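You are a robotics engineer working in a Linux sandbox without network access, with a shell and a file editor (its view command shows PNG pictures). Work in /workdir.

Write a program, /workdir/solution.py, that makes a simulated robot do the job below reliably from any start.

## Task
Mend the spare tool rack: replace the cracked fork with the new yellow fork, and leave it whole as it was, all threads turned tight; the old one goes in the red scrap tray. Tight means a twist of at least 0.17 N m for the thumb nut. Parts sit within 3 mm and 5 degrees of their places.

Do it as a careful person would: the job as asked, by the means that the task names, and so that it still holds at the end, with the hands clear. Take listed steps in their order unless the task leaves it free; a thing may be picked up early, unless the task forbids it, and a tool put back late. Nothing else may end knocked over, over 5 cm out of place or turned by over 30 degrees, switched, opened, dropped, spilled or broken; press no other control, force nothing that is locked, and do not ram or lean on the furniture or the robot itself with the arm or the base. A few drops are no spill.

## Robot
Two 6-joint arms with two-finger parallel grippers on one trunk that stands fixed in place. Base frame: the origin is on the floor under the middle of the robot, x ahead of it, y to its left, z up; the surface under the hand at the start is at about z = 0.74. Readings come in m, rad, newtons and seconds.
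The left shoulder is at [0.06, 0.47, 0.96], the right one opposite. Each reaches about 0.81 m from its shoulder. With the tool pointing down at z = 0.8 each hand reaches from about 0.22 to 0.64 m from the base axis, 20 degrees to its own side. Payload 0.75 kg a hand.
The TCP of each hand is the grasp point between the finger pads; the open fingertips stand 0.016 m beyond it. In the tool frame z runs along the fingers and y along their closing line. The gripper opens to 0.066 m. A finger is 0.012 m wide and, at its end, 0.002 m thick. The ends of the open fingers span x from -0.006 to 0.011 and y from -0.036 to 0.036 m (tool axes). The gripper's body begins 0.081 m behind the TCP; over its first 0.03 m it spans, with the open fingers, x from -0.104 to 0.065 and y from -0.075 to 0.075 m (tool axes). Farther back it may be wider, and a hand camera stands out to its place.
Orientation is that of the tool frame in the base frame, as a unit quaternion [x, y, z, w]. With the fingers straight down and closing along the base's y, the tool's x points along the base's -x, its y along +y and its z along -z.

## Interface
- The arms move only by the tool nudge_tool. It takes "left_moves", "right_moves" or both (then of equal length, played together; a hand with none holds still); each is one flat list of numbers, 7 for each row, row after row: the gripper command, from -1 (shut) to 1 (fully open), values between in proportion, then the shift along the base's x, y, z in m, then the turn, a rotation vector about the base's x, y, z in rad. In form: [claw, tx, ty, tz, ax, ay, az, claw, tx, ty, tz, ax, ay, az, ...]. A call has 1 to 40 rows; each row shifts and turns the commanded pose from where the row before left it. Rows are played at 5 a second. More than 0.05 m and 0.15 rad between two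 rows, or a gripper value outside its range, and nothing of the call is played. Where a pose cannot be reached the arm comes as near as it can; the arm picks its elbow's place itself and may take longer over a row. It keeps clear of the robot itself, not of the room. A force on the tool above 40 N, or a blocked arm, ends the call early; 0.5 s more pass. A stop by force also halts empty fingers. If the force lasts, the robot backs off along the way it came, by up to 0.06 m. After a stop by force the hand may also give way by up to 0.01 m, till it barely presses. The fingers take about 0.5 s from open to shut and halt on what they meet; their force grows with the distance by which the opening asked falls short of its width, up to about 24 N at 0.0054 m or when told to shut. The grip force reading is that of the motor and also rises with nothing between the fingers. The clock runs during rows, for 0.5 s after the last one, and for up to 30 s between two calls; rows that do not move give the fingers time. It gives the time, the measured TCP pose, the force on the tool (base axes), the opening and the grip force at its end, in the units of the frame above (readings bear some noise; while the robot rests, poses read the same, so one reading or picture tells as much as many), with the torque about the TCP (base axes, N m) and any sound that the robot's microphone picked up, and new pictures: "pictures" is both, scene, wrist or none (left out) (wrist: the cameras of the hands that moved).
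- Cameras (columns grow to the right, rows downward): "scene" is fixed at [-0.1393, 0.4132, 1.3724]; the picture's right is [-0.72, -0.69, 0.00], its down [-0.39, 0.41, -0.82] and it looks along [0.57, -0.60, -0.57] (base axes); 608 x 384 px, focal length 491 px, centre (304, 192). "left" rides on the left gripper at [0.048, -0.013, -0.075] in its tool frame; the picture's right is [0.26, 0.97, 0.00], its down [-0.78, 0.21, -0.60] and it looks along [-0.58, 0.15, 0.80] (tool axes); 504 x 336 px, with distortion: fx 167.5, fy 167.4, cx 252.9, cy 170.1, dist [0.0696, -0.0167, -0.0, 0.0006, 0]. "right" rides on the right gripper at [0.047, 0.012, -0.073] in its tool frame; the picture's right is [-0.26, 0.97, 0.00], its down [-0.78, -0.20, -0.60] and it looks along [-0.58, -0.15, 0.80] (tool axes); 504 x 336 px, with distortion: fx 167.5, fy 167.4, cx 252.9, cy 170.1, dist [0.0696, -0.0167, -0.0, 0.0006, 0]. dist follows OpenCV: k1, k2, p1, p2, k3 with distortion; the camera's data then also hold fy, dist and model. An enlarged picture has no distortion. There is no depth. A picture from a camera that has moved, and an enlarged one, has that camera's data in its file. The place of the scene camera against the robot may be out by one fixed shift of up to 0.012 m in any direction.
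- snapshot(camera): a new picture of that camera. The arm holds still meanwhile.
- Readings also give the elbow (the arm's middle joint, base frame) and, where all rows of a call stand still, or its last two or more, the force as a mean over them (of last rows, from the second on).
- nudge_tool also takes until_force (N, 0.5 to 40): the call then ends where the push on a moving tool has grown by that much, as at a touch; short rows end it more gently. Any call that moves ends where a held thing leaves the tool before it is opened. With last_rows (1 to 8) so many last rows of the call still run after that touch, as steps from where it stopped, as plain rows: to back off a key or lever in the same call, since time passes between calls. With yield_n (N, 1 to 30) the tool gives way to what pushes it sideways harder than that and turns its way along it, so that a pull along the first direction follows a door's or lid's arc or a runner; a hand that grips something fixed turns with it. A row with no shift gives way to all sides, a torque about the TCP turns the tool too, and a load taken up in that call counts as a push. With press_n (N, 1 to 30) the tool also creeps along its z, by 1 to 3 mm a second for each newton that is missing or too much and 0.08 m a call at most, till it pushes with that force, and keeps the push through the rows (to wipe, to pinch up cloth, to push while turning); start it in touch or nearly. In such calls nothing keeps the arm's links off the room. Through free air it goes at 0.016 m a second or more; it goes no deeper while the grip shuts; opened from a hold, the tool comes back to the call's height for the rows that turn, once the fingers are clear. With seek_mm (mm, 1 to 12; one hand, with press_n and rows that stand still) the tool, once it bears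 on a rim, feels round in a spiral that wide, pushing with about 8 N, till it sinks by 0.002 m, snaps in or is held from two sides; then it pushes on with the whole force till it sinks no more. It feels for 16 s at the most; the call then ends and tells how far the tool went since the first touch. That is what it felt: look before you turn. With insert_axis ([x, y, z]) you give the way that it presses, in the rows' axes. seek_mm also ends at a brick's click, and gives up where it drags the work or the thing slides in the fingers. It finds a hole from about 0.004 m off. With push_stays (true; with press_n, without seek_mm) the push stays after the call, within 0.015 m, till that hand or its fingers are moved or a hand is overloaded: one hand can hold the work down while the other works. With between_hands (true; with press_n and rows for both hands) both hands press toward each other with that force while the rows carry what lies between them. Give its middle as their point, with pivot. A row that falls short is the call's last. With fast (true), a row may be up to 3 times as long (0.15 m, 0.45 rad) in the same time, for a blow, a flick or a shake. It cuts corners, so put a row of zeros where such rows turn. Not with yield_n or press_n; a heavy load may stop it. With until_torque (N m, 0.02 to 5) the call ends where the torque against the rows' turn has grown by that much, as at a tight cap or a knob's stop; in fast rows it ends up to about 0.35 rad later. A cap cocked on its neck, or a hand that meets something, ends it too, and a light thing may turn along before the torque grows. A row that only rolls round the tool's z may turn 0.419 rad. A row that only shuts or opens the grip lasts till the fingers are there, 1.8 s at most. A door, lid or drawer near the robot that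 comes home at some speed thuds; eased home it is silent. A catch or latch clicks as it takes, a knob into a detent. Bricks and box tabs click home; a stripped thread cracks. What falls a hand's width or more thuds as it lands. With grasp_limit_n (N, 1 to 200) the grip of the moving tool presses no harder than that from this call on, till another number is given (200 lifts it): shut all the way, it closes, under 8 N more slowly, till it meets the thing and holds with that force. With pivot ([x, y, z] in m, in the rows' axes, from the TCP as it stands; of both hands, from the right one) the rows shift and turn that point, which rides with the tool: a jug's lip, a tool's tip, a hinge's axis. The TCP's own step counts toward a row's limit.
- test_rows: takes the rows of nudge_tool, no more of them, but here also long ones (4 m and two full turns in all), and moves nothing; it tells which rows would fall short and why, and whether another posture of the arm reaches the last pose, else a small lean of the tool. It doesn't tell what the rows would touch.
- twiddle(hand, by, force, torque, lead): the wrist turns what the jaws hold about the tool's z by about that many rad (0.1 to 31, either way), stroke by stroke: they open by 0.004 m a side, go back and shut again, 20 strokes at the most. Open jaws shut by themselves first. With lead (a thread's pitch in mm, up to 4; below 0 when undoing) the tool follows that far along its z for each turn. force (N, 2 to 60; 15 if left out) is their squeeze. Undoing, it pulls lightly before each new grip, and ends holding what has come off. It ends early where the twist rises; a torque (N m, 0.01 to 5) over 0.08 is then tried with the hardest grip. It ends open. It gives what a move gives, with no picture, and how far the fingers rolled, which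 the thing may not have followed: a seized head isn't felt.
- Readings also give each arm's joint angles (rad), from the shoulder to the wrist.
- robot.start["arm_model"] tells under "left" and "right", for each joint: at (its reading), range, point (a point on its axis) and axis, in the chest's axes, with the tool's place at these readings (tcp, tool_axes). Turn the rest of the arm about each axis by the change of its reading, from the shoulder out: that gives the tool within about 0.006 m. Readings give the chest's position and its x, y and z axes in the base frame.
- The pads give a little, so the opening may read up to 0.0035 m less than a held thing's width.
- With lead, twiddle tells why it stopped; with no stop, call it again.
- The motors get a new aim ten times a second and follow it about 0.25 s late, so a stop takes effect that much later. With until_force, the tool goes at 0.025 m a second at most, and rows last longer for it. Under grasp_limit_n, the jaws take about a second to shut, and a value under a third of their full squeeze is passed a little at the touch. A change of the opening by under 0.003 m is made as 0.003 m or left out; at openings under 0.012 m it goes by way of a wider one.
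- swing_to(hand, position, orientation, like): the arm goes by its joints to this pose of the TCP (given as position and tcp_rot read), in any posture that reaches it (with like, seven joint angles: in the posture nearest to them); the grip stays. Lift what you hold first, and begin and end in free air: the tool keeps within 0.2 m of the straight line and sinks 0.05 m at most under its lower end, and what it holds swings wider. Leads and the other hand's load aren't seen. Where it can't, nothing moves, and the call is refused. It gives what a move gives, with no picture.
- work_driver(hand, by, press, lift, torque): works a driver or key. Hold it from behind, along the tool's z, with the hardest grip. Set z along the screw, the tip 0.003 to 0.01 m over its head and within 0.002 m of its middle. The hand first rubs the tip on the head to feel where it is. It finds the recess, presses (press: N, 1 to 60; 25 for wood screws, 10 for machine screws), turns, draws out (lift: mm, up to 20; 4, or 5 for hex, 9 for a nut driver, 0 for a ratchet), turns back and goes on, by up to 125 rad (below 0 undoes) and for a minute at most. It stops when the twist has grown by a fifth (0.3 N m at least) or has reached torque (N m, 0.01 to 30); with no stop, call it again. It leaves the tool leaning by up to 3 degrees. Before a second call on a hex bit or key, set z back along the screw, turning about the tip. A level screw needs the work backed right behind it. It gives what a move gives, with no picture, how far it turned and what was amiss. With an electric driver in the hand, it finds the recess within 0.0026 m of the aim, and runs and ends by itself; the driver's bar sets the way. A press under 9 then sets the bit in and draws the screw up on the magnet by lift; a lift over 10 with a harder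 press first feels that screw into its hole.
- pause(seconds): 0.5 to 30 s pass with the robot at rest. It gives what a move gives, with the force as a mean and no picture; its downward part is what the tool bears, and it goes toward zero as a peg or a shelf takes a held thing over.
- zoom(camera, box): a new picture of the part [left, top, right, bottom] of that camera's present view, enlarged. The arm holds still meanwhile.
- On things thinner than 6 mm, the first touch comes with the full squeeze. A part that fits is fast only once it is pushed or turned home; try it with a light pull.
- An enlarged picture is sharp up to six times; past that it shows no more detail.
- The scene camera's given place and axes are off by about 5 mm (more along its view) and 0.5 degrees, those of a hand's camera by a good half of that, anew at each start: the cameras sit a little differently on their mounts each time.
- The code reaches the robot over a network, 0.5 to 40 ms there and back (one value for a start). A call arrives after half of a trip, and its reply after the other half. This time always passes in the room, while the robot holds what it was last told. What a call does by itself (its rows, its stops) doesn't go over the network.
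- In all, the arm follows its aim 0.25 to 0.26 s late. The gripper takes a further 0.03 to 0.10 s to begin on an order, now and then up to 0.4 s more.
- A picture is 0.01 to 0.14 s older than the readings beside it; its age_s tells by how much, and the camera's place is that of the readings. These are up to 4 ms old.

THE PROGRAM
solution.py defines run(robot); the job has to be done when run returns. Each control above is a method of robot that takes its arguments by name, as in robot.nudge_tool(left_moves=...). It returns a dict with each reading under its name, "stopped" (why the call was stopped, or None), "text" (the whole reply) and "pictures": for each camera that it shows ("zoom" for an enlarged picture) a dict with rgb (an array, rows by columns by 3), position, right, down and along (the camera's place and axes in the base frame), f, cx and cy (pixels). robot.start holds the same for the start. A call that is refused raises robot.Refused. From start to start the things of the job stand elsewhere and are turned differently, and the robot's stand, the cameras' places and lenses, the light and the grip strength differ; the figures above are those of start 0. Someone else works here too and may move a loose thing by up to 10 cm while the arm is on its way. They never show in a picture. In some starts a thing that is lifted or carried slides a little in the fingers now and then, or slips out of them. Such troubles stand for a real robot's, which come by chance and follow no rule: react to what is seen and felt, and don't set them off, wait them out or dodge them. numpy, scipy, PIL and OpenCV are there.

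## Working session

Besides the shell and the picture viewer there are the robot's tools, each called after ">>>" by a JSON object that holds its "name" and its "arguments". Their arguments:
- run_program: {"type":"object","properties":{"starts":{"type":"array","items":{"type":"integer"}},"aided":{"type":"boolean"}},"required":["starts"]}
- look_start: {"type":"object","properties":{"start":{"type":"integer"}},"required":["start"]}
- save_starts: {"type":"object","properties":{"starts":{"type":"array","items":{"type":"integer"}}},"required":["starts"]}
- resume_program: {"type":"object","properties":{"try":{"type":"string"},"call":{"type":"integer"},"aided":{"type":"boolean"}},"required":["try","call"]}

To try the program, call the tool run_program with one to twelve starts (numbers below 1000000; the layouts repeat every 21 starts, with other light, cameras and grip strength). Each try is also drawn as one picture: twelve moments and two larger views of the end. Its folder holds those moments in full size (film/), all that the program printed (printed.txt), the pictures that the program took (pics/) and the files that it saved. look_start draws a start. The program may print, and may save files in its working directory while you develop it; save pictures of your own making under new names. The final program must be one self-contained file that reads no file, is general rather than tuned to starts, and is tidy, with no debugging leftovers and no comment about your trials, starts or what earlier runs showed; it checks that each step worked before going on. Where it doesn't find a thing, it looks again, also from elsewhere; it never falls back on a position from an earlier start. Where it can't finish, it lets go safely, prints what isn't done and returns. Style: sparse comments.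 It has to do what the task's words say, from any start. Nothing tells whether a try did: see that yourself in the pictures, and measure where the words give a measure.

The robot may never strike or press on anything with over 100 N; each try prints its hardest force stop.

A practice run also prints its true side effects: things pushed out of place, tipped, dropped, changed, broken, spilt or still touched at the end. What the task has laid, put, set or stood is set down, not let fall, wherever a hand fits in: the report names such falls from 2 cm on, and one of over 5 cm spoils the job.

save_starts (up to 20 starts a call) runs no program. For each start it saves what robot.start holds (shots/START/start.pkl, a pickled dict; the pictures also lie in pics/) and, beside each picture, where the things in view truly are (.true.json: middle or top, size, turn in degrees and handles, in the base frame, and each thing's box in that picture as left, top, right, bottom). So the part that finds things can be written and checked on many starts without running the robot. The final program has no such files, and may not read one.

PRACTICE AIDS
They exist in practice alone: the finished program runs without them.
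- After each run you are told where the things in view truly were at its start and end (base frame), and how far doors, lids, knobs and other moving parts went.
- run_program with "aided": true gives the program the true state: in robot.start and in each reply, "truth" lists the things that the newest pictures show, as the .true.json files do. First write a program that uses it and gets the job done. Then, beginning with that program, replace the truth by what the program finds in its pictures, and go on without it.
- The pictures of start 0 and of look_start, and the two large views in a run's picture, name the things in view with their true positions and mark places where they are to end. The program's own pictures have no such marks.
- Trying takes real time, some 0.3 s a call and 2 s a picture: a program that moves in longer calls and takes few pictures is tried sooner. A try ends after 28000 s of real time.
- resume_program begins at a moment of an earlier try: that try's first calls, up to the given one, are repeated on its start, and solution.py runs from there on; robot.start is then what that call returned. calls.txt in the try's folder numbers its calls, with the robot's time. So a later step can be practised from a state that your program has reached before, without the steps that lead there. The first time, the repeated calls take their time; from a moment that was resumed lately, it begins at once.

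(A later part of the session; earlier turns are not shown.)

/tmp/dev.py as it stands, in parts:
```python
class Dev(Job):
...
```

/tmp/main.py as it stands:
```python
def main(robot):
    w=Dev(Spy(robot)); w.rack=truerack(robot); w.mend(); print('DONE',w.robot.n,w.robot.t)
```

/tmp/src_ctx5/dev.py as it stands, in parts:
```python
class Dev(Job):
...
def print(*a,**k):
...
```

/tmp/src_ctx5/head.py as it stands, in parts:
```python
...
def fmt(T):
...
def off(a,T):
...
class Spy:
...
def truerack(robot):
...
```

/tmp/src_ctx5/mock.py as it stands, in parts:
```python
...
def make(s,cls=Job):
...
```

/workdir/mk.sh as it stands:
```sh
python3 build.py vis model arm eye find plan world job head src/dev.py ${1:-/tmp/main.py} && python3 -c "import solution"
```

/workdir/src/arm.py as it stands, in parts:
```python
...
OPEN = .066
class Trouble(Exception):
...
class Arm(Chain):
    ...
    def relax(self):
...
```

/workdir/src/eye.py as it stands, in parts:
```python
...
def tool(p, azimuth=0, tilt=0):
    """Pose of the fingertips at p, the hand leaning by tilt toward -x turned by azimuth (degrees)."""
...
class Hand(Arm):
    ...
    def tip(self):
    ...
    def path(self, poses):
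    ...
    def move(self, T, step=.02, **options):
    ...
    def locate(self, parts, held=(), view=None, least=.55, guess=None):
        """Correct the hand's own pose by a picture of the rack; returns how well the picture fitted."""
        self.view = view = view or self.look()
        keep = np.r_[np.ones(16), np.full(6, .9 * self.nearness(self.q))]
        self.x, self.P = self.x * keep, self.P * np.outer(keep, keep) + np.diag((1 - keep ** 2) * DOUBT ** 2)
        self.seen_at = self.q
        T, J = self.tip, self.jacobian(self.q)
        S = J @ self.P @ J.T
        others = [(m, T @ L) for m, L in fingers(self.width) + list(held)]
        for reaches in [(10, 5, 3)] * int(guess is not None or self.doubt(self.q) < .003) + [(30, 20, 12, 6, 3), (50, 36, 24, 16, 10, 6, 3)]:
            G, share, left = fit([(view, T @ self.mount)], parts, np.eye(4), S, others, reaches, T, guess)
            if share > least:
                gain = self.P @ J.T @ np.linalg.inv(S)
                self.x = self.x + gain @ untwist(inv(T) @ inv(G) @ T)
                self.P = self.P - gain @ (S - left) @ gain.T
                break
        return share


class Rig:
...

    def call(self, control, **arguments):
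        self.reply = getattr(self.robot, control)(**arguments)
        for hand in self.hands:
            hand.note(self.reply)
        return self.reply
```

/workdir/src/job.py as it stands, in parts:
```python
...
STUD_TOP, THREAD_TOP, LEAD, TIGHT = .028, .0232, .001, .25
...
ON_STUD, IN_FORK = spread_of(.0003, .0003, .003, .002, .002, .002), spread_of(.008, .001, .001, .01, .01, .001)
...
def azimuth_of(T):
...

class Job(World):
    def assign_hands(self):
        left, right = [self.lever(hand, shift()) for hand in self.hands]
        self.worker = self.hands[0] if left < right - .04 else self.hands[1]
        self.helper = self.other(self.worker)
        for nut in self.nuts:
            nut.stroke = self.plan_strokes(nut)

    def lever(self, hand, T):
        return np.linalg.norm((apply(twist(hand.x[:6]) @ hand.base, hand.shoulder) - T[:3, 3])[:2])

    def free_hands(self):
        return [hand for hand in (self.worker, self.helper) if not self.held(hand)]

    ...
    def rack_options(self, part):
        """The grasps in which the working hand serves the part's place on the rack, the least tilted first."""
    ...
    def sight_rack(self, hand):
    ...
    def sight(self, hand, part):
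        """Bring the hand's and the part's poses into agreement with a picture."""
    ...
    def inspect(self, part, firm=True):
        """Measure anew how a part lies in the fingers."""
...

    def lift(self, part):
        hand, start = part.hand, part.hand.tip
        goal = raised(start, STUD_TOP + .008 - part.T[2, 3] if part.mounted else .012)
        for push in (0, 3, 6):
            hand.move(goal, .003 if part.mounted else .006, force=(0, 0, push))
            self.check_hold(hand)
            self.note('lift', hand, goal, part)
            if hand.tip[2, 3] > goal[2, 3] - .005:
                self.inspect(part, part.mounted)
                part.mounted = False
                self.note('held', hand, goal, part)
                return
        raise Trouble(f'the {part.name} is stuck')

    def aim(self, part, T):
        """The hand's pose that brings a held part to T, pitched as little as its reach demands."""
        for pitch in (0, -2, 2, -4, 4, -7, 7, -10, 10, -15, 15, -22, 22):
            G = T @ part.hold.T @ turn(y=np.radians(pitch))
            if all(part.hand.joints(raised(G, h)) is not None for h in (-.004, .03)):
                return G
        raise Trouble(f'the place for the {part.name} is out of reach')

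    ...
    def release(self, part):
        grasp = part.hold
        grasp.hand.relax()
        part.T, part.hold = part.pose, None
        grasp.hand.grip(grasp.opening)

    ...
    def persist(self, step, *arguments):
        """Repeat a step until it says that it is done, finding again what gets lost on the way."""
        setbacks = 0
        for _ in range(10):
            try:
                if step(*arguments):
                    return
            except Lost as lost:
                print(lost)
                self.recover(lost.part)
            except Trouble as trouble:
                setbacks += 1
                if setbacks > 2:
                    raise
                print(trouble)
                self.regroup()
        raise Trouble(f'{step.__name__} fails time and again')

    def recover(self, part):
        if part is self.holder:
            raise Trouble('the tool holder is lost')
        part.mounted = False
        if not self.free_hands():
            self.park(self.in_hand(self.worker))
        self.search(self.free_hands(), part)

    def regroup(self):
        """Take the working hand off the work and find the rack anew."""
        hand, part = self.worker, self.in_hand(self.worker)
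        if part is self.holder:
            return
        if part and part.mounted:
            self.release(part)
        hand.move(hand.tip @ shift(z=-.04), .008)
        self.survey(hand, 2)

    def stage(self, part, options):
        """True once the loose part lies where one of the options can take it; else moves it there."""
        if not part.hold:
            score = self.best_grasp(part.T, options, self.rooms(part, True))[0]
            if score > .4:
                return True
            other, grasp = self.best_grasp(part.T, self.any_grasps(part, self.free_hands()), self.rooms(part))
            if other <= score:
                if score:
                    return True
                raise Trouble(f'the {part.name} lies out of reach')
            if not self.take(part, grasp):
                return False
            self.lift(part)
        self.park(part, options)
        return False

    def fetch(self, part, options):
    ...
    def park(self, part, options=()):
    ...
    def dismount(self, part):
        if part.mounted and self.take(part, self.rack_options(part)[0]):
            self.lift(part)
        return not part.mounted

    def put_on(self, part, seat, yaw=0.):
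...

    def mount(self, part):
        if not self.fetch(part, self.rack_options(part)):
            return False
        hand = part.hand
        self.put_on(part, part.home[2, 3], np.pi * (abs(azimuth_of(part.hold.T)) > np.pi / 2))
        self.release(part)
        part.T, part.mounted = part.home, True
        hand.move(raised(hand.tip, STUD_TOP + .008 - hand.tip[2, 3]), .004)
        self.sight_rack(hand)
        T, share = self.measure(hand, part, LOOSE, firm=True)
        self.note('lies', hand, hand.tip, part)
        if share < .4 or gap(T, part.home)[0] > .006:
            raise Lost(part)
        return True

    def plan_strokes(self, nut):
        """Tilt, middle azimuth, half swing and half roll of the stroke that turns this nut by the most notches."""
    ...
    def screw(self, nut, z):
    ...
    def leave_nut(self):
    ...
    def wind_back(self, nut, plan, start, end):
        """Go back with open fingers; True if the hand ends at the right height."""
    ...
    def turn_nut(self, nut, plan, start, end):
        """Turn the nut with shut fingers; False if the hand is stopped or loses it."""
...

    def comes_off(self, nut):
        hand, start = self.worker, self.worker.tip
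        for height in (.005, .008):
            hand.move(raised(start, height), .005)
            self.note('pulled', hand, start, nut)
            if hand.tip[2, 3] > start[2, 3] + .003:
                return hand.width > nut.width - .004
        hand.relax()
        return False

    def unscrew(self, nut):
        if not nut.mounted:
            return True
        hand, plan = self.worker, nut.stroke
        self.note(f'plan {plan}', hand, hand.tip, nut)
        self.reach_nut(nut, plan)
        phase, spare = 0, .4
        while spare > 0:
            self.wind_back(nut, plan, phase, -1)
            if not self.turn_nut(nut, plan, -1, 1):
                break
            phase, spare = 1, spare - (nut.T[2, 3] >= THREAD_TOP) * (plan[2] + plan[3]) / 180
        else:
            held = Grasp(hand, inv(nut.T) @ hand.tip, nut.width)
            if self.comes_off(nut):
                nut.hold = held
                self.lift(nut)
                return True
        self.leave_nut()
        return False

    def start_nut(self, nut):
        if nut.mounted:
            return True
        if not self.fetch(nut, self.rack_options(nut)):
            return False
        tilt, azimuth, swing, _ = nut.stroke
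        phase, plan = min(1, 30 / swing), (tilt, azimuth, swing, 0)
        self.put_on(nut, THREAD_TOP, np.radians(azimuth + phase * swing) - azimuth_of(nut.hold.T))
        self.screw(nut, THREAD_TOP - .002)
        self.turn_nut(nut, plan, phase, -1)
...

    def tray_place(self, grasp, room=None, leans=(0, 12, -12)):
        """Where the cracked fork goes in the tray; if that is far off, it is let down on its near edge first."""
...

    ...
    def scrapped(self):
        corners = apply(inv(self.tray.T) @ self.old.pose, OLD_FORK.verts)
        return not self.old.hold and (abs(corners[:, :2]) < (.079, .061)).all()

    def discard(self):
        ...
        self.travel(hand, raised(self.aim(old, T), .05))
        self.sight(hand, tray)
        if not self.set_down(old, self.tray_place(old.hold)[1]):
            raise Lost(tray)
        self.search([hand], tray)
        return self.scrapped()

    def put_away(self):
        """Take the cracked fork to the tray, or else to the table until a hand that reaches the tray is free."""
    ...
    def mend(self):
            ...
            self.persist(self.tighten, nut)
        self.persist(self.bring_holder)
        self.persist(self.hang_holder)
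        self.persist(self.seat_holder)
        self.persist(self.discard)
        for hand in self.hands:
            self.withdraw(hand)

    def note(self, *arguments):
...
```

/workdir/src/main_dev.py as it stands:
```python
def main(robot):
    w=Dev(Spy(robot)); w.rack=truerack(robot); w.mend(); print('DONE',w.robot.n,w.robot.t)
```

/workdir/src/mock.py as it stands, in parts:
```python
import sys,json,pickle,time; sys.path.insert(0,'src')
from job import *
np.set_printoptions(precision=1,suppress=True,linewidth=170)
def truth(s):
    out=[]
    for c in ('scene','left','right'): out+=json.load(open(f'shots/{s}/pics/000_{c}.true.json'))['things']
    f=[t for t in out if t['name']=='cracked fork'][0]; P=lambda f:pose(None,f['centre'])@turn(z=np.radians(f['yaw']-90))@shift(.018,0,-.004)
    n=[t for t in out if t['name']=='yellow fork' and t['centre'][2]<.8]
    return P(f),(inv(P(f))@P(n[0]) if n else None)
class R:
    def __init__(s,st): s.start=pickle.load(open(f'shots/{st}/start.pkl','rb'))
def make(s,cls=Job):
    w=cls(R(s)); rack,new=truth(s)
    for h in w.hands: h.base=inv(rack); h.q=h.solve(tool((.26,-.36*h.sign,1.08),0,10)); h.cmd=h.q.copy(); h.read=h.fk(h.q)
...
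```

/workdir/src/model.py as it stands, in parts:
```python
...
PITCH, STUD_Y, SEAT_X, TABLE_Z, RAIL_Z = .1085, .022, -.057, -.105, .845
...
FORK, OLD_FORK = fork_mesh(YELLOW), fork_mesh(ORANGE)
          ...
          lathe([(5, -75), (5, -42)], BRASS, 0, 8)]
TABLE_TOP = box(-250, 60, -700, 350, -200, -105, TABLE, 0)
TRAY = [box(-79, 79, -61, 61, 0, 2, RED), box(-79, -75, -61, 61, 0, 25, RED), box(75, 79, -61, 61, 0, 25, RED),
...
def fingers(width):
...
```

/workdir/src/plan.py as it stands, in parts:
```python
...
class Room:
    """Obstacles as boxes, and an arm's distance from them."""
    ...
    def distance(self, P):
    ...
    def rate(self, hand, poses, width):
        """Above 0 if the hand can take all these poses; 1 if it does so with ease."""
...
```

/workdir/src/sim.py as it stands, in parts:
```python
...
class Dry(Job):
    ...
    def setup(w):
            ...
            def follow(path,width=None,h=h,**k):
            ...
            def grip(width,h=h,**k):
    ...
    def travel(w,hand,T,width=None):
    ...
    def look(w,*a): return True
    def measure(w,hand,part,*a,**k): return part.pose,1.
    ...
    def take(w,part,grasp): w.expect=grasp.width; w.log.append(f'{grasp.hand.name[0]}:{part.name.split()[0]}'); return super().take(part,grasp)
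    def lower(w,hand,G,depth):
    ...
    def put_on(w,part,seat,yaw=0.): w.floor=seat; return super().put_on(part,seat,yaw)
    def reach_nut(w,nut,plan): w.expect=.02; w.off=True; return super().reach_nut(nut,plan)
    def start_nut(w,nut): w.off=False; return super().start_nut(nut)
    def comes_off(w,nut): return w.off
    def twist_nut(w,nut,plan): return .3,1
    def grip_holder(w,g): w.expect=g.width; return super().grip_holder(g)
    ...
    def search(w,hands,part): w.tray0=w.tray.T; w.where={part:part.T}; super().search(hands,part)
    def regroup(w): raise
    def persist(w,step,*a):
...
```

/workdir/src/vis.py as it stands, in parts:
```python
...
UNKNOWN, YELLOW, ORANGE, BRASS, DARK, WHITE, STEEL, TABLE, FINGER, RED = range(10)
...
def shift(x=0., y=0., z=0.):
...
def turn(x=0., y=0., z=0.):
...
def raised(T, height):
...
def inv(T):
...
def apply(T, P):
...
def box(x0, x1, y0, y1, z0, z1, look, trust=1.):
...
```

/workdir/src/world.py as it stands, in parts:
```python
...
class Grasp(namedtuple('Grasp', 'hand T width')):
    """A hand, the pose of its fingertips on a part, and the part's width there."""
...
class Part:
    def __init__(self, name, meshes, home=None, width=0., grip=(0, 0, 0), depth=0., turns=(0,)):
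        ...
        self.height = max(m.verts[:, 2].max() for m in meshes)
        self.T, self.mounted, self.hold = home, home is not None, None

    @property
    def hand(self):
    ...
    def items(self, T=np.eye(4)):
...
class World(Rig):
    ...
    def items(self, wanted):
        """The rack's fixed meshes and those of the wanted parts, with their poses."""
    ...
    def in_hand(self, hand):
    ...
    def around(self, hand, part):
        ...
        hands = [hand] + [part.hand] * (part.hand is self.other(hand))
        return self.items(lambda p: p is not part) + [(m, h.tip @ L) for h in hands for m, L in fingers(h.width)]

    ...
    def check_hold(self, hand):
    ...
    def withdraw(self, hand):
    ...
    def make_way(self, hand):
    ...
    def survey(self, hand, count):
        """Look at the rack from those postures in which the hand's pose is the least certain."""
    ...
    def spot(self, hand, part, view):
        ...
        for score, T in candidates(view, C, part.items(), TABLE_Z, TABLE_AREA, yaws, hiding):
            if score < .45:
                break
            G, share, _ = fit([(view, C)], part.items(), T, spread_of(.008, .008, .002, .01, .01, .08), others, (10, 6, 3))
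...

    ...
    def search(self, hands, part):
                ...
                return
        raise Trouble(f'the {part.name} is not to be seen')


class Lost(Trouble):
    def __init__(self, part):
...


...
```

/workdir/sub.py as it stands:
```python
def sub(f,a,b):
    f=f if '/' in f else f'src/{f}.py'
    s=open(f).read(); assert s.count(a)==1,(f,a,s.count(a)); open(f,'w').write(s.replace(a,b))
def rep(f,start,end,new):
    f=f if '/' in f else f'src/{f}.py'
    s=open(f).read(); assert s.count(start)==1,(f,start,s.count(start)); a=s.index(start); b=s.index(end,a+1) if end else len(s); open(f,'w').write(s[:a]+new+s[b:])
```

```bash
cd /workdir && cat > /tmp/e1.py <<'E'
from sub import *
sub('model',"TABLE_TOP = box(","SHADE = box(25, 74, -200, 200, -105, -15, DARK, 0)\nTABLE_TOP = box(")
sub('world',"""        return self.items(lambda p: p is not part) + [(m, h.tip @ L) for h in hands for m, L in fingers(h.width)]""",
"""        jaws = [(m, h.tip @ L) for h in hands for m, L in fingers(h.width)]
        return self.items(lambda p: p is not part) + [(SHADE, shift(0, self.middle))] + jaws""")
sub('world',"            if score < .45:\n","            if score < (.3 if part is self.tray else .45):\n")
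sub('world',"raise Trouble(f'the {part.name} is not to be seen')","raise Gone(f'the {part.name} is not to be seen')")
sub('world',"class Lost(Trouble):","class Gone(Trouble):\n    pass\n\n\nclass Lost(Trouble):")
rep('job',"    def lift(self, part):","    def aim(",'''    def lift(self, part):
        hand, start, width, push = part.hand, part.hand.tip, part.hand.width, 0
        top, risen = STUD_TOP + .008 - part.T[2, 3] if part.mounted else .012, 0.
        while risen < top - .005:
            if push > 6:
                raise Trouble(f'the {part.name} is stuck')
            hand.move(raised(start, min(risen + .013, top)), .003 if part.mounted else .006, force=(0, 0, push))
            self.check_hold(hand)
            self.note('lift', hand, start, part)
            if part.mounted and hand.width < width - .0025:
                raise Trouble(f'a finger has slid off the {part.name}')
            before, risen = risen, hand.tip[2, 3] - start[2, 3]
            push += 3 * (risen < before + .003)
        self.inspect(part, part.mounted)
        part.mounted = False
        self.note('held', hand, start, part)

''')
sub('job',"        part.T, part.hold = part.pose, None\n","        part.T, part.hold = part.T if part.mounted else part.pose, None\n")
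sub('job',"""                self.recover(lost.part)
""","""                self.recover(lost.part)
            except Gone:
                raise
""")
rep('job',"    def recover(self, part):","    def regroup(",'''    def recover(self, part):
        if part is self.holder:
            raise Gone('the tool holder is lost')
        if not self.free_hands():
            self.park(self.in_hand(self.worker))
        near = part.home is not None and np.linalg.norm((part.T - part.home)[:2, 3]) < .03
        part.mounted = False
        if not (near and self.on_studs(part)):
            self.search(self.free_hands(), part)

    def on_studs(self, part):
        """True if a close look shows the part on its studs."""
        hand, last, grasp = self.worker, part.T, self.rack_options(part)[0]
        part.T = part.home
        G = part.grasp(hand, *part.stroke[:2]).T if part in self.nuts else grasp.T
        self.make_way(hand)
        self.travel(hand, shift(*part.home[:2, 3], STUD_TOP + .008) @ G @ shift(z=-.02), OPEN)
        self.sight_rack(hand)
        best = .5, last
        for z in np.linspace(part.home[2, 3], THREAD_TOP, 3) if part in self.nuts else [part.home[2, 3]]:
            part.T = shift(*part.home[:2, 3], z)
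            T, share = self.measure(hand, part, ON_STUD, firm=True)
            best = max(best, (share * (abs(T[2, 3] - z) < .003), part.T), key=first)
        part.T, part.mounted = best[1], best[1] is not last
        return part.mounted

''')
sub('job',"""        if part.mounted and self.take(part, self.rack_options(part)[0]):
            self.lift(part)
        return not part.mounted
""","""        \"\"\"Take a part off the studs and put it aside.\"\"\"
        if part.mounted and part in self.nuts:
            self.unscrew(part)
        elif part.mounted and self.take(part, self.rack_options(part)[0]):
            self.lift(part)
        if part.mounted:
            return False
        return self.put_away() if part is self.old else self.park(part, self.rack_options(part))
""")
sub('job',"""    def mount(self, part):
""","""    def mount(self, part):
        if part.mounted:
            return True
""")
rep('job',"    def comes_off(self, nut):","    def twist_nut(",'''    def comes_off(self, nut):
        hand, start = self.worker, self.worker.tip
        for height in (.004, .007):
            hand.move(raised(start, height), .005)
            self.note('pulled', hand, start, nut)
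            if hand.tip[2, 3] > start[2, 3] + .003:
                return True
        hand.move(start, .005)
        return False

    def unscrew(self, nut):
        """Turn the nut up its stud until a light pull takes it off."""
        hand, plan, phase, nut.tight = self.worker, nut.stroke, 0, False
        self.note(f'plan {plan}', hand, hand.tip, nut)
        self.reach_nut(nut, plan)
        for _ in range(int(9 * 180 / (plan[2] + plan[3]))):
            self.wind_back(nut, plan, phase, -1)
            phase, height = 1, hand.tip[2, 3]
            if not self.turn_nut(nut, plan, -1, 1):
                break
            risen = hand.tip[2, 3] - height
            held = Grasp(hand, inv(raised(nut.T, max(risen, 0))) @ hand.tip, nut.width)
            if risen > .003 or nut.T[2, 3] > THREAD_TOP - .0005 and self.comes_off(nut):
                nut.hold = held
                return self.lift(nut)
        self.leave_nut()

    def start_nut(self, nut):
        if nut.mounted:
            return True
        if not self.fetch(nut, self.rack_options(nut)):
            return False
        tilt, azimuth, swing, _ = nut.stroke
        phase, plan = min(1, 30 / swing), (tilt, azimuth, swing, 0)
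        self.put_on(nut, THREAD_TOP, np.radians(azimuth + phase * swing) - azimuth_of(nut.hold.T))
        self.screw(nut, THREAD_TOP - .002)
        self.turn_nut(nut, plan, phase, -1)
        self.check_hold(self.worker)
        self.screw(nut, THREAD_TOP - (phase + 1) * swing / 360 * LEAD)
        nut.hold, nut.mounted = None, True
        self.leave_nut()
        return True

''')
sub('job',"""        self.leave_nut()
        return firm == 3
""","""        self.leave_nut()
        nut.tight = firm == 3
        return nut.tight
""")
sub('job',"        self.search([hand], tray)\n","        self.sight(hand, tray)\n")
sub('job',"""        for nut in self.nuts:
            self.persist(self.unscrew, nut)
            self.persist(self.park, nut, self.rack_options(nut))
        self.persist(self.dismount, self.strip)
        self.persist(self.park, self.strip, self.rack_options(self.strip))
        self.persist(self.dismount, self.old)
        self.persist(self.put_away)
""","""        for part in (*self.nuts, self.strip, self.old):
            self.persist(self.dismount, part)
""")
sub('job',"""            nut.stroke = self.plan_strokes(nut)""","""            nut.stroke, nut.tight = self.plan_strokes(nut), True""")
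sub('src/sim.py',"def comes_off(w,nut): return w.off","def comes_off(w,nut): return True")
E
PYTHONPATH=. python3 /tmp/e1.py && export OMP_NUM_THREADS=1 && (python3 src/sim.py 0 5 & python3 src/sim.py 16 6; wait)
```

```text
0 right ok cpu 12 worst 15.3 stage new fork l:new (-126,-112) meet(-169,0) L0.52 q4 0.9 aside(-170,279) L0.30 (-205,-120) (-185,-160) r:clamp (-125,19) r:cracked (-59,-283) r:new r:clamp r:thumb r:thumb meet(-169,0) L0.53 q4 0.8
16 left ok cpu 33 worst 4.8 stage new fork l:new (-158,-56) meet(-199,-240) L0.56 q4 1.0 aside(-200,-340) L0.55 (-185,-120) (-185,-160) l:clamp (-145,-160) l:cracked (-59,-283) l:new l:clamp l:thumb l:thumb meet(-199,-240) L0.59 q4 0.7
5 left ok cpu 22 worst 16.0 discard  meet(-170,-120) L0.54 q4 0.9 aside(-169,-400) L0.33 (-185,79) (-145,39) l:clamp (-185,139) l:cracked (-143,232) l:new l:clamp l:thumb l:thumb meet(-170,-119) L0.56 q4 0.7 l:cracked (-191,3) r:cracked (-134,-283)
6 right ok cpu 11 worst 15.6 dismount clamp strip l:new (-171,-36) meet(-169,89) L0.53 q4 0.9 aside(-170,280) L0.37 (-185,-100) (-185,-160) r:clamp (-125,-180) r:cracked (-59,-283) r:new r:clamp r:thumb r:thumb meet(-170,89) L0.52 q4 0.8
```

```bash
cd /workdir && cat > /tmp/e2.py <<'E'
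from sub import *
rep('eye',"    def call(self, control, **arguments):",None,'''    def call(self, control, **arguments):
        try:
            reply = getattr(self.robot, control)(**arguments)
        except self.robot.Refused as refusal:
            raise Trouble(f'the robot refuses: {refusal}') from None
        for hand in self.hands:
            hand.note(reply)
        return reply
''')
sub('eye',"        self.view = view = view or self.look()","        view = view or self.look()")
rep('job',"    def regroup(self):","    def stage(",'''    def back_off(self, hand):
        """Take a hand off the work, leaving there what is not yet free of it."""
        part = self.in_hand(hand)
        if part and part.mounted:
            self.release(part)
        elif not part:
            hand.relax()
            hand.grip(min(hand.width + .012, OPEN))
        hand.move(hand.tip @ shift(z=-.04), .008)

    def regroup(self):
        if self.holder.hand is not self.worker:
            self.back_off(self.worker)
            self.survey(self.worker, 2)

''')
sub('job',"""class Job(World):
    def assign_hands(self):""","""class Job(World):
    worker = helper = None

    def assign_hands(self):""")
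sub('job',"nut.stroke, nut.tight = self.plan_strokes(nut), True","nut.stroke = self.plan_strokes(nut)")
sub('world',"        self.T, self.mounted, self.hold = home, home is not None, None\n","        self.T, self.mounted, self.hold = home, home is not None, None\n        self.stroke, self.tight = None, True\n")
sub('job',"""        self.persist(self.bring_holder)
        self.persist(self.hang_holder)
        self.persist(self.seat_holder)
        self.persist(self.discard)
        for hand in self.hands:
            self.withdraw(hand)
""","""        self.return_holder()
        self.persist(self.discard)
        for hand in self.hands:
            self.withdraw(hand)

    def clear(self, hand):
        part = self.in_hand(hand)
        if part and not part.mounted:
            self.lower(hand, hand.tip, .2)
            self.release(part)
        self.back_off(hand)
        self.withdraw(hand)

    def give_up(self):
        \"\"\"Put down what is held, the holder into the fork if that is clamped, and take the hands away.\"\"\"
        loose = [part for part in self.parts if part.hold and not part.mounted]
        steps = [(self.persist, self.park, part) for part in loose if part is not self.holder]
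        if self.holder in loose:
            steps += [(self.return_holder,)] * any(nut.tight for nut in self.nuts) + [(self.lay_holder,)]
        for step, *arguments in steps + [(self.clear, hand) for hand in (self.worker, self.helper) if hand]:
            try:
                step(*arguments)
            except Exception as trouble:
                print(trouble)

    def undone(self):
        states = {'the cracked fork is not in the scrap tray': self.scrapped(),
                  'the new fork is not on the rack': self.new.mounted,
                  'the clamp strip is not in its place': self.strip.mounted,
                  'the thumb nuts are not both tight': all(nut.tight for nut in self.nuts),
                  'the tool holder is not in its seat': self.holder.mounted}
        return [what for what, done in states.items() if not done]
""")
sub('job',"""    def tray_place(self""",'''    def return_holder(self):
        for step in (self.bring_holder, self.hang_holder, self.seat_holder):
            self.persist(step)

    def lay_holder(self):
        """Stand the holder on a clear part of the table and let it over, turning in the fingers, until it lies."""
        hand, holder = self.holder.hand, self.holder
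        if not hand:
            return
        things = Room([item for item in self.items(lambda p: not p.hold) if item[0] is not TABLE_TOP])
        room, length = self.room(hand), holder.hold.T[2, 3] + .075
        for x, y, a in product((-.13, -.17, -.09), np.arange(.3, -.4, -.04) * -hand.sign, (60, 90, 30)):
            foot = shift(x, y + self.middle, TABLE_Z) @ turn(z=np.radians(a * hand.sign))
            grips = [apply(foot @ turn(y=-t), (0, 0, length)) for t in np.linspace(0, np.arccos(.024 / length), 16)]
            arc = [tool(p, a * hand.sign, np.degrees(np.arccos(-hand.tip[2, 2]))) for p in grips]
            axis = np.linspace(foot[:3, 3], grips[-1], 8)
            if things.distance(axis).min() > .04 and (axis[:, :2] > (-.21, -.44)).all() \\
                    and axis[:, 1].max() < .31 + self.middle and room.rate(hand, arc[::5], hand.width) > .3:
                self.make_way(hand)
                self.travel(hand, raised(arc[0], .015))
                self.lower(hand, hand.tip, .015)
                hand.load /= 2
                hand.follow(hand.path(arc[1:]))
                hand.load = 0.
                self.release(holder)
                holder.T = None
                return hand.move(raised(hand.tip, .06), .01)

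    def tray_place(self''')
sub('job',"""        corners = apply(inv(self.tray.T) @ self.old.pose, OLD_FORK.verts)
        return not self.old.hold and (abs(corners[:, :2]) < (.079, .061)).all()
""","""        if self.old.hold or self.old.T is None or self.tray.T is None:
            return False
        return (abs(apply(inv(self.tray.T) @ self.old.T, OLD_FORK.verts)[:, :2]) < (.079, .061)).all()
""")
open('src/main.py','w').write('''from job import *


def run(robot):
    job = Job(robot)
    try:
        job.mend()
    except Exception as trouble:
        print(f'Giving up: {trouble}')
        job.give_up()
    print('Not done: ' + '; '.join(job.undone()) if job.undone() else 'The rack is mended.')
''')
open('src/main_dev.py','w').write('''def main(robot):
    w=Dev(Spy(robot)); w.rack=truerack(robot)
    try: w.mend()
    except Exception as e:
        print(traceback.format_exc()); why=repr(e); w.give_up(); print('FAILED',why,w.undone(),w.robot.n,w.robot.t)
    else: print('DONE',w.undone(),w.robot.n,w.robot.t)
''')
E
PYTHONPATH=. python3 /tmp/e2.py && cp src/main_dev.py /tmp/main.py && export OMP_NUM_THREADS=1 && cat > /tmp/t3.py <<'E'
import sys; sys.path.insert(0,'src')
from sim import *
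for s in map(int,sys.argv[1:]):
    w=make(s,Dry); w.setup()
    if w.new.T is None: w.new.T=shift(-.15,.2,TABLE_Z)
    w.old.mounted=True
    def boom(part): raise Gone('x')
    w.mount=boom; w.mount.__name__='mount'
    try: w.mend()
    except Gone:
        w.floor=TABLE_Z+.075; w.give_up(); print(s,w.holder.T,w.undone())
E
(python3 /tmp/t3.py 0 5 & python3 /tmp/t3.py 16 6; wait); sh mk.sh
```

```text
0 None ['the new fork is not on the rack', 'the clamp strip is not in its place', 'the thumb nuts are not both tight', 'the tool holder is not in its seat']
5 [[ 1.   0.   0.  -0.2]
 [ 0.   1.   0.  -0.4]
 [ 0.  -0.   1.  -0. ]
 [ 0.   0.   0.   1. ]] ['the cracked fork is not in the scrap tray', 'the new fork is not on the rack', 'the clamp strip is not in its place', 'the thumb nuts are not both tight', 'the tool holder is not in its seat']
16 [[ 0.8  0.6  0.  -0.2]
 [-0.6  0.8  0.  -0.3]
 [-0.  -0.   1.  -0. ]
 [ 0.   0.   0.   1. ]] ['the new fork is not on the rack', 'the clamp strip is not in its place', 'the thumb nuts are not both tight', 'the tool holder is not in its seat']
6 None ['the new fork is not on the rack', 'the clamp strip is not in its place', 'the thumb nuts are not both tight', 'the tool holder is not in its seat']
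```

```bash
cd /workdir && cat > /tmp/e3.py <<'E'
from sub import *
sub('job',"product((-.13, -.17, -.09), np.arange(.3, -.4, -.04) * -hand.sign, (60, 90, 30))","product((-.13, -.17, -.09, -.21), np.arange(-.42, .4, .04) * hand.sign, (60, 90, 30, 0))")
sub('job',"things.distance(axis).min() > .04 and (axis[:, :2] > (-.21, -.44)).all()","things.distance(axis).min() > .03 and (axis[:, :2] > (-.22, -.44)).all()")
E
PYTHONPATH=. python3 /tmp/e3.py; export OMP_NUM_THREADS=1; (python3 /tmp/t3.py 0 5 1 7 & python3 /tmp/t3.py 16 6 15 17; wait) | cut -c1-60; sh mk.sh
```

```text
0 None ['the new fork is not on the rack', 'the clamp strip 
5 None ['the cracked fork is not in the scrap tray', 'the ne
1 [[ 1.  -0.  -0.  -0.2]
 [-0.   1.  -0.  -0.4]
 [-0.  -0.   1.  -0. ]
 [ 0.   0.   0.   1. ]] ['the cracked fork is not in the scr
7 None ['the new fork is not on the rack', 'the clamp strip 
16 [[ 0.8  0.6  0.  -0.2]
 [-0.6  0.8  0.  -0.3]
 [-0.  -0.   1.  -0. ]
 [ 0.   0.   0.   1. ]] ['the new fork is not on the rack', 
6 None ['the new fork is not on the rack', 'the clamp strip 
15 [[ 1.   0.  -0.  -0.2]
 [ 0.   1.   0.  -0.4]
 [ 0.   0.   1.  -0. ]
 [ 0.   0.   0.   1. ]] ['the cracked fork is not in the scr
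17 None ['the new fork is not on the rack', 'the clamp strip
```

```bash
cd /workdir && cat > /tmp/t4.py <<'E'
import sys; sys.path.insert(0,'src')
from sim import *
for s in map(int,sys.argv[1:]):
    w=make(s,Dry); w.setup()
    if w.new.T is None: w.new.T=shift(-.15,.2,TABLE_Z)
    def boom(part): raise Gone('x')
    w.mount=boom; w.mount.__name__='mount'
    try: w.mend()
    except Gone: pass
    self=w; hand,holder=w.holder.hand,w.holder
    print(s,hand.name,[(p.name,fmt(p.pose)) for p in w.parts if not p.mounted])
    things = Room([item for item in self.items(lambda p: not p.hold) if item[0] is not TABLE_TOP])
    room, length = self.room(hand), holder.hold.T[2, 3] + .075
    out=[]
    for x, y, a in product(np.arange(-.23,.0,.02), np.arange(-.44, .4, .02), range(-120,181,30)):
        foot = shift(x, y + self.middle, TABLE_Z) @ turn(z=np.radians(a * hand.sign))
        grips = [apply(foot @ turn(y=-t), (0, 0, length)) for t in np.linspace(0, np.arccos(.024 / length), 16)]
        arc = [tool(p, a * hand.sign, np.degrees(np.arccos(-hand.tip[2, 2]))) for p in grips]
        axis = np.linspace(foot[:3, 3], grips[-1], 8)
        if things.distance(axis).min() > .03 and (axis[:, :2] > (-.23, -.44)).all() and axis[:, 1].max() < .31:
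            out.append((round(room.rate(hand, arc[::5], hand.width),2),round(x,2),round(y,2),a))
    print(len(out),[tuple(map(float,o)) for o in sorted(out)[::-1][:12]])
E
export OMP_NUM_THREADS=1; (python3 /tmp/t4.py 1 & python3 /tmp/t4.py 16 15; wait)
```

```text
1 right [('cracked fork', '[-127.7  -40.  -105. ] [0. 0. 0.]'), ('new fork', '[-107.6  205.4 -105. ] [  -0.   -0. -126.]'), ('clamp strip', '[-145.   40. -105.] [  0.   0. -20.]'), ('thumb nut', '[-185.   80. -105.] [  0.   0. 120.]'), ('thumb nut', '[-185.  140. -105.] [  0.   0. -20.]'), ('tool holder', '[-170. -400.   20.] [-0. -0.  0.]'), ('scrap tray', '[ -97. -283. -105.] [0. 0. 0.]')]
90 [(1.0, -0.01, -0.38, 0.0), (0.91, -0.21, -0.38, 180.0), (0.9, -0.13, -0.38, 180.0), (0.9, -0.15, -0.38, 180.0), (0.9, -0.17, -0.38, 180.0), (0.9, -0.19, -0.38, 180.0), (0.47, -0.11, -0.38, 180.0), (0.0, -0.01, 0.3, 180.0), (0.0, -0.01, 0.3, 150.0), (0.0, -0.01, 0.22, 180.0), (0.0, -0.01, -0.38, 180.0), (0.0, -0.01, -0.4, 180.0)]
16 right [('cracked fork', '[ -59.7 -283.  -103. ] [0. 0. 0.]'), ('new fork', '[-158.5  -56.8 -105. ] [  0.   0. -80.]'), ('clamp strip', '[-145. -160. -105.] [  0.   0. -20.]'), ('thumb nut', '[-185. -120. -105.] [0. 0. 0.]'), ('thumb nut', '[-185. -160. -105.] [0. 0. 0.]'), ('tool holder', '[-200. -340.   20.] [ -0.   0. -40.]'), ('scrap tray', '[ -97. -283. -105.] [0. 0. 0.]')]
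477 [(0.58, -0.07, -0.38, 0.0), (0.0, -0.01, 0.3, 180.0), (0.0, -0.01, 0.3, 150.0), (0.0, -0.01, 0.3, 60.0), (0.0, -0.01, 0.3, 30.0), (0.0, -0.01, 0.3, 0.0), (0.0, -0.01, 0.28, 180.0), (0.0, -0.01, 0.28, 150.0), (0.0, -0.01, 0.28, 30.0), (0.0, -0.01, 0.28, 0.0), (0.0, -0.01, 0.26, 180.0), (0.0, -0.01, 0.26, 150.0)]
15 right [('cracked fork', '[-127.7  -60.  -105. ] [0. 0. 0.]'), ('new fork', '[-182.3   20.  -105. ] [  -0.   -0. -180.]'), ('clamp strip', '[-205.  160. -105.] [  0.   0. 160.]'), ('thumb nut', '[-185.  100. -105.] [0. 0. 0.]'), ('thumb nut', '[-145.  140. -105.] [0. 0. 0.]'), ('tool holder', '[-170. -400.   20.] [-0. -0.  0.]'), ('scrap tray', '[ -97. -283. -105.] [0. 0. 0.]')]
227 [(1.0, -0.01, -0.38, 0.0), (0.49, -0.21, -0.38, 180.0), (0.48, -0.11, -0.38, 180.0), (0.48, -0.19, -0.38, 180.0), (0.47, -0.13, -0.38, 180.0), (0.47, -0.15, -0.38, 180.0), (0.47, -0.17, -0.38, 180.0), (0.34, -0.09, -0.38, 180.0), (0.0, -0.01, 0.3, 180.0), (0.0, -0.01, 0.3, 150.0), (0.0, -0.01, 0.3, 60.0), (0.0, -0.01, 0.3, 30.0)]
```

```bash
cd /workdir && cat > /tmp/e3.py <<'E'
from sub import *
sub('job',"product((-.13, -.17, -.09, -.21), np.arange(-.42, .4, .04) * hand.sign, (60, 90, 30, 0))","product((-.13, -.17, -.21, -.07, -.01), np.arange(-.44, .44, .02) * hand.sign, (60, 90, 30, 0))")
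E
PYTHONPATH=. python3 /tmp/e3.py; export OMP_NUM_THREADS=1; (python3 /tmp/t3.py 1 2 & python3 /tmp/t3.py 16 15; wait) | cut -c1-60; sh mk.sh
```

```text
1 None ['the cracked fork is not in the scrap tray', 'the ne
2 None ['the cracked fork is not in the scrap tray', 'the ne
16 None ['the new fork is not on the rack', 'the clamp strip
15 None ['the cracked fork is not in the scrap tray', 'the n
```

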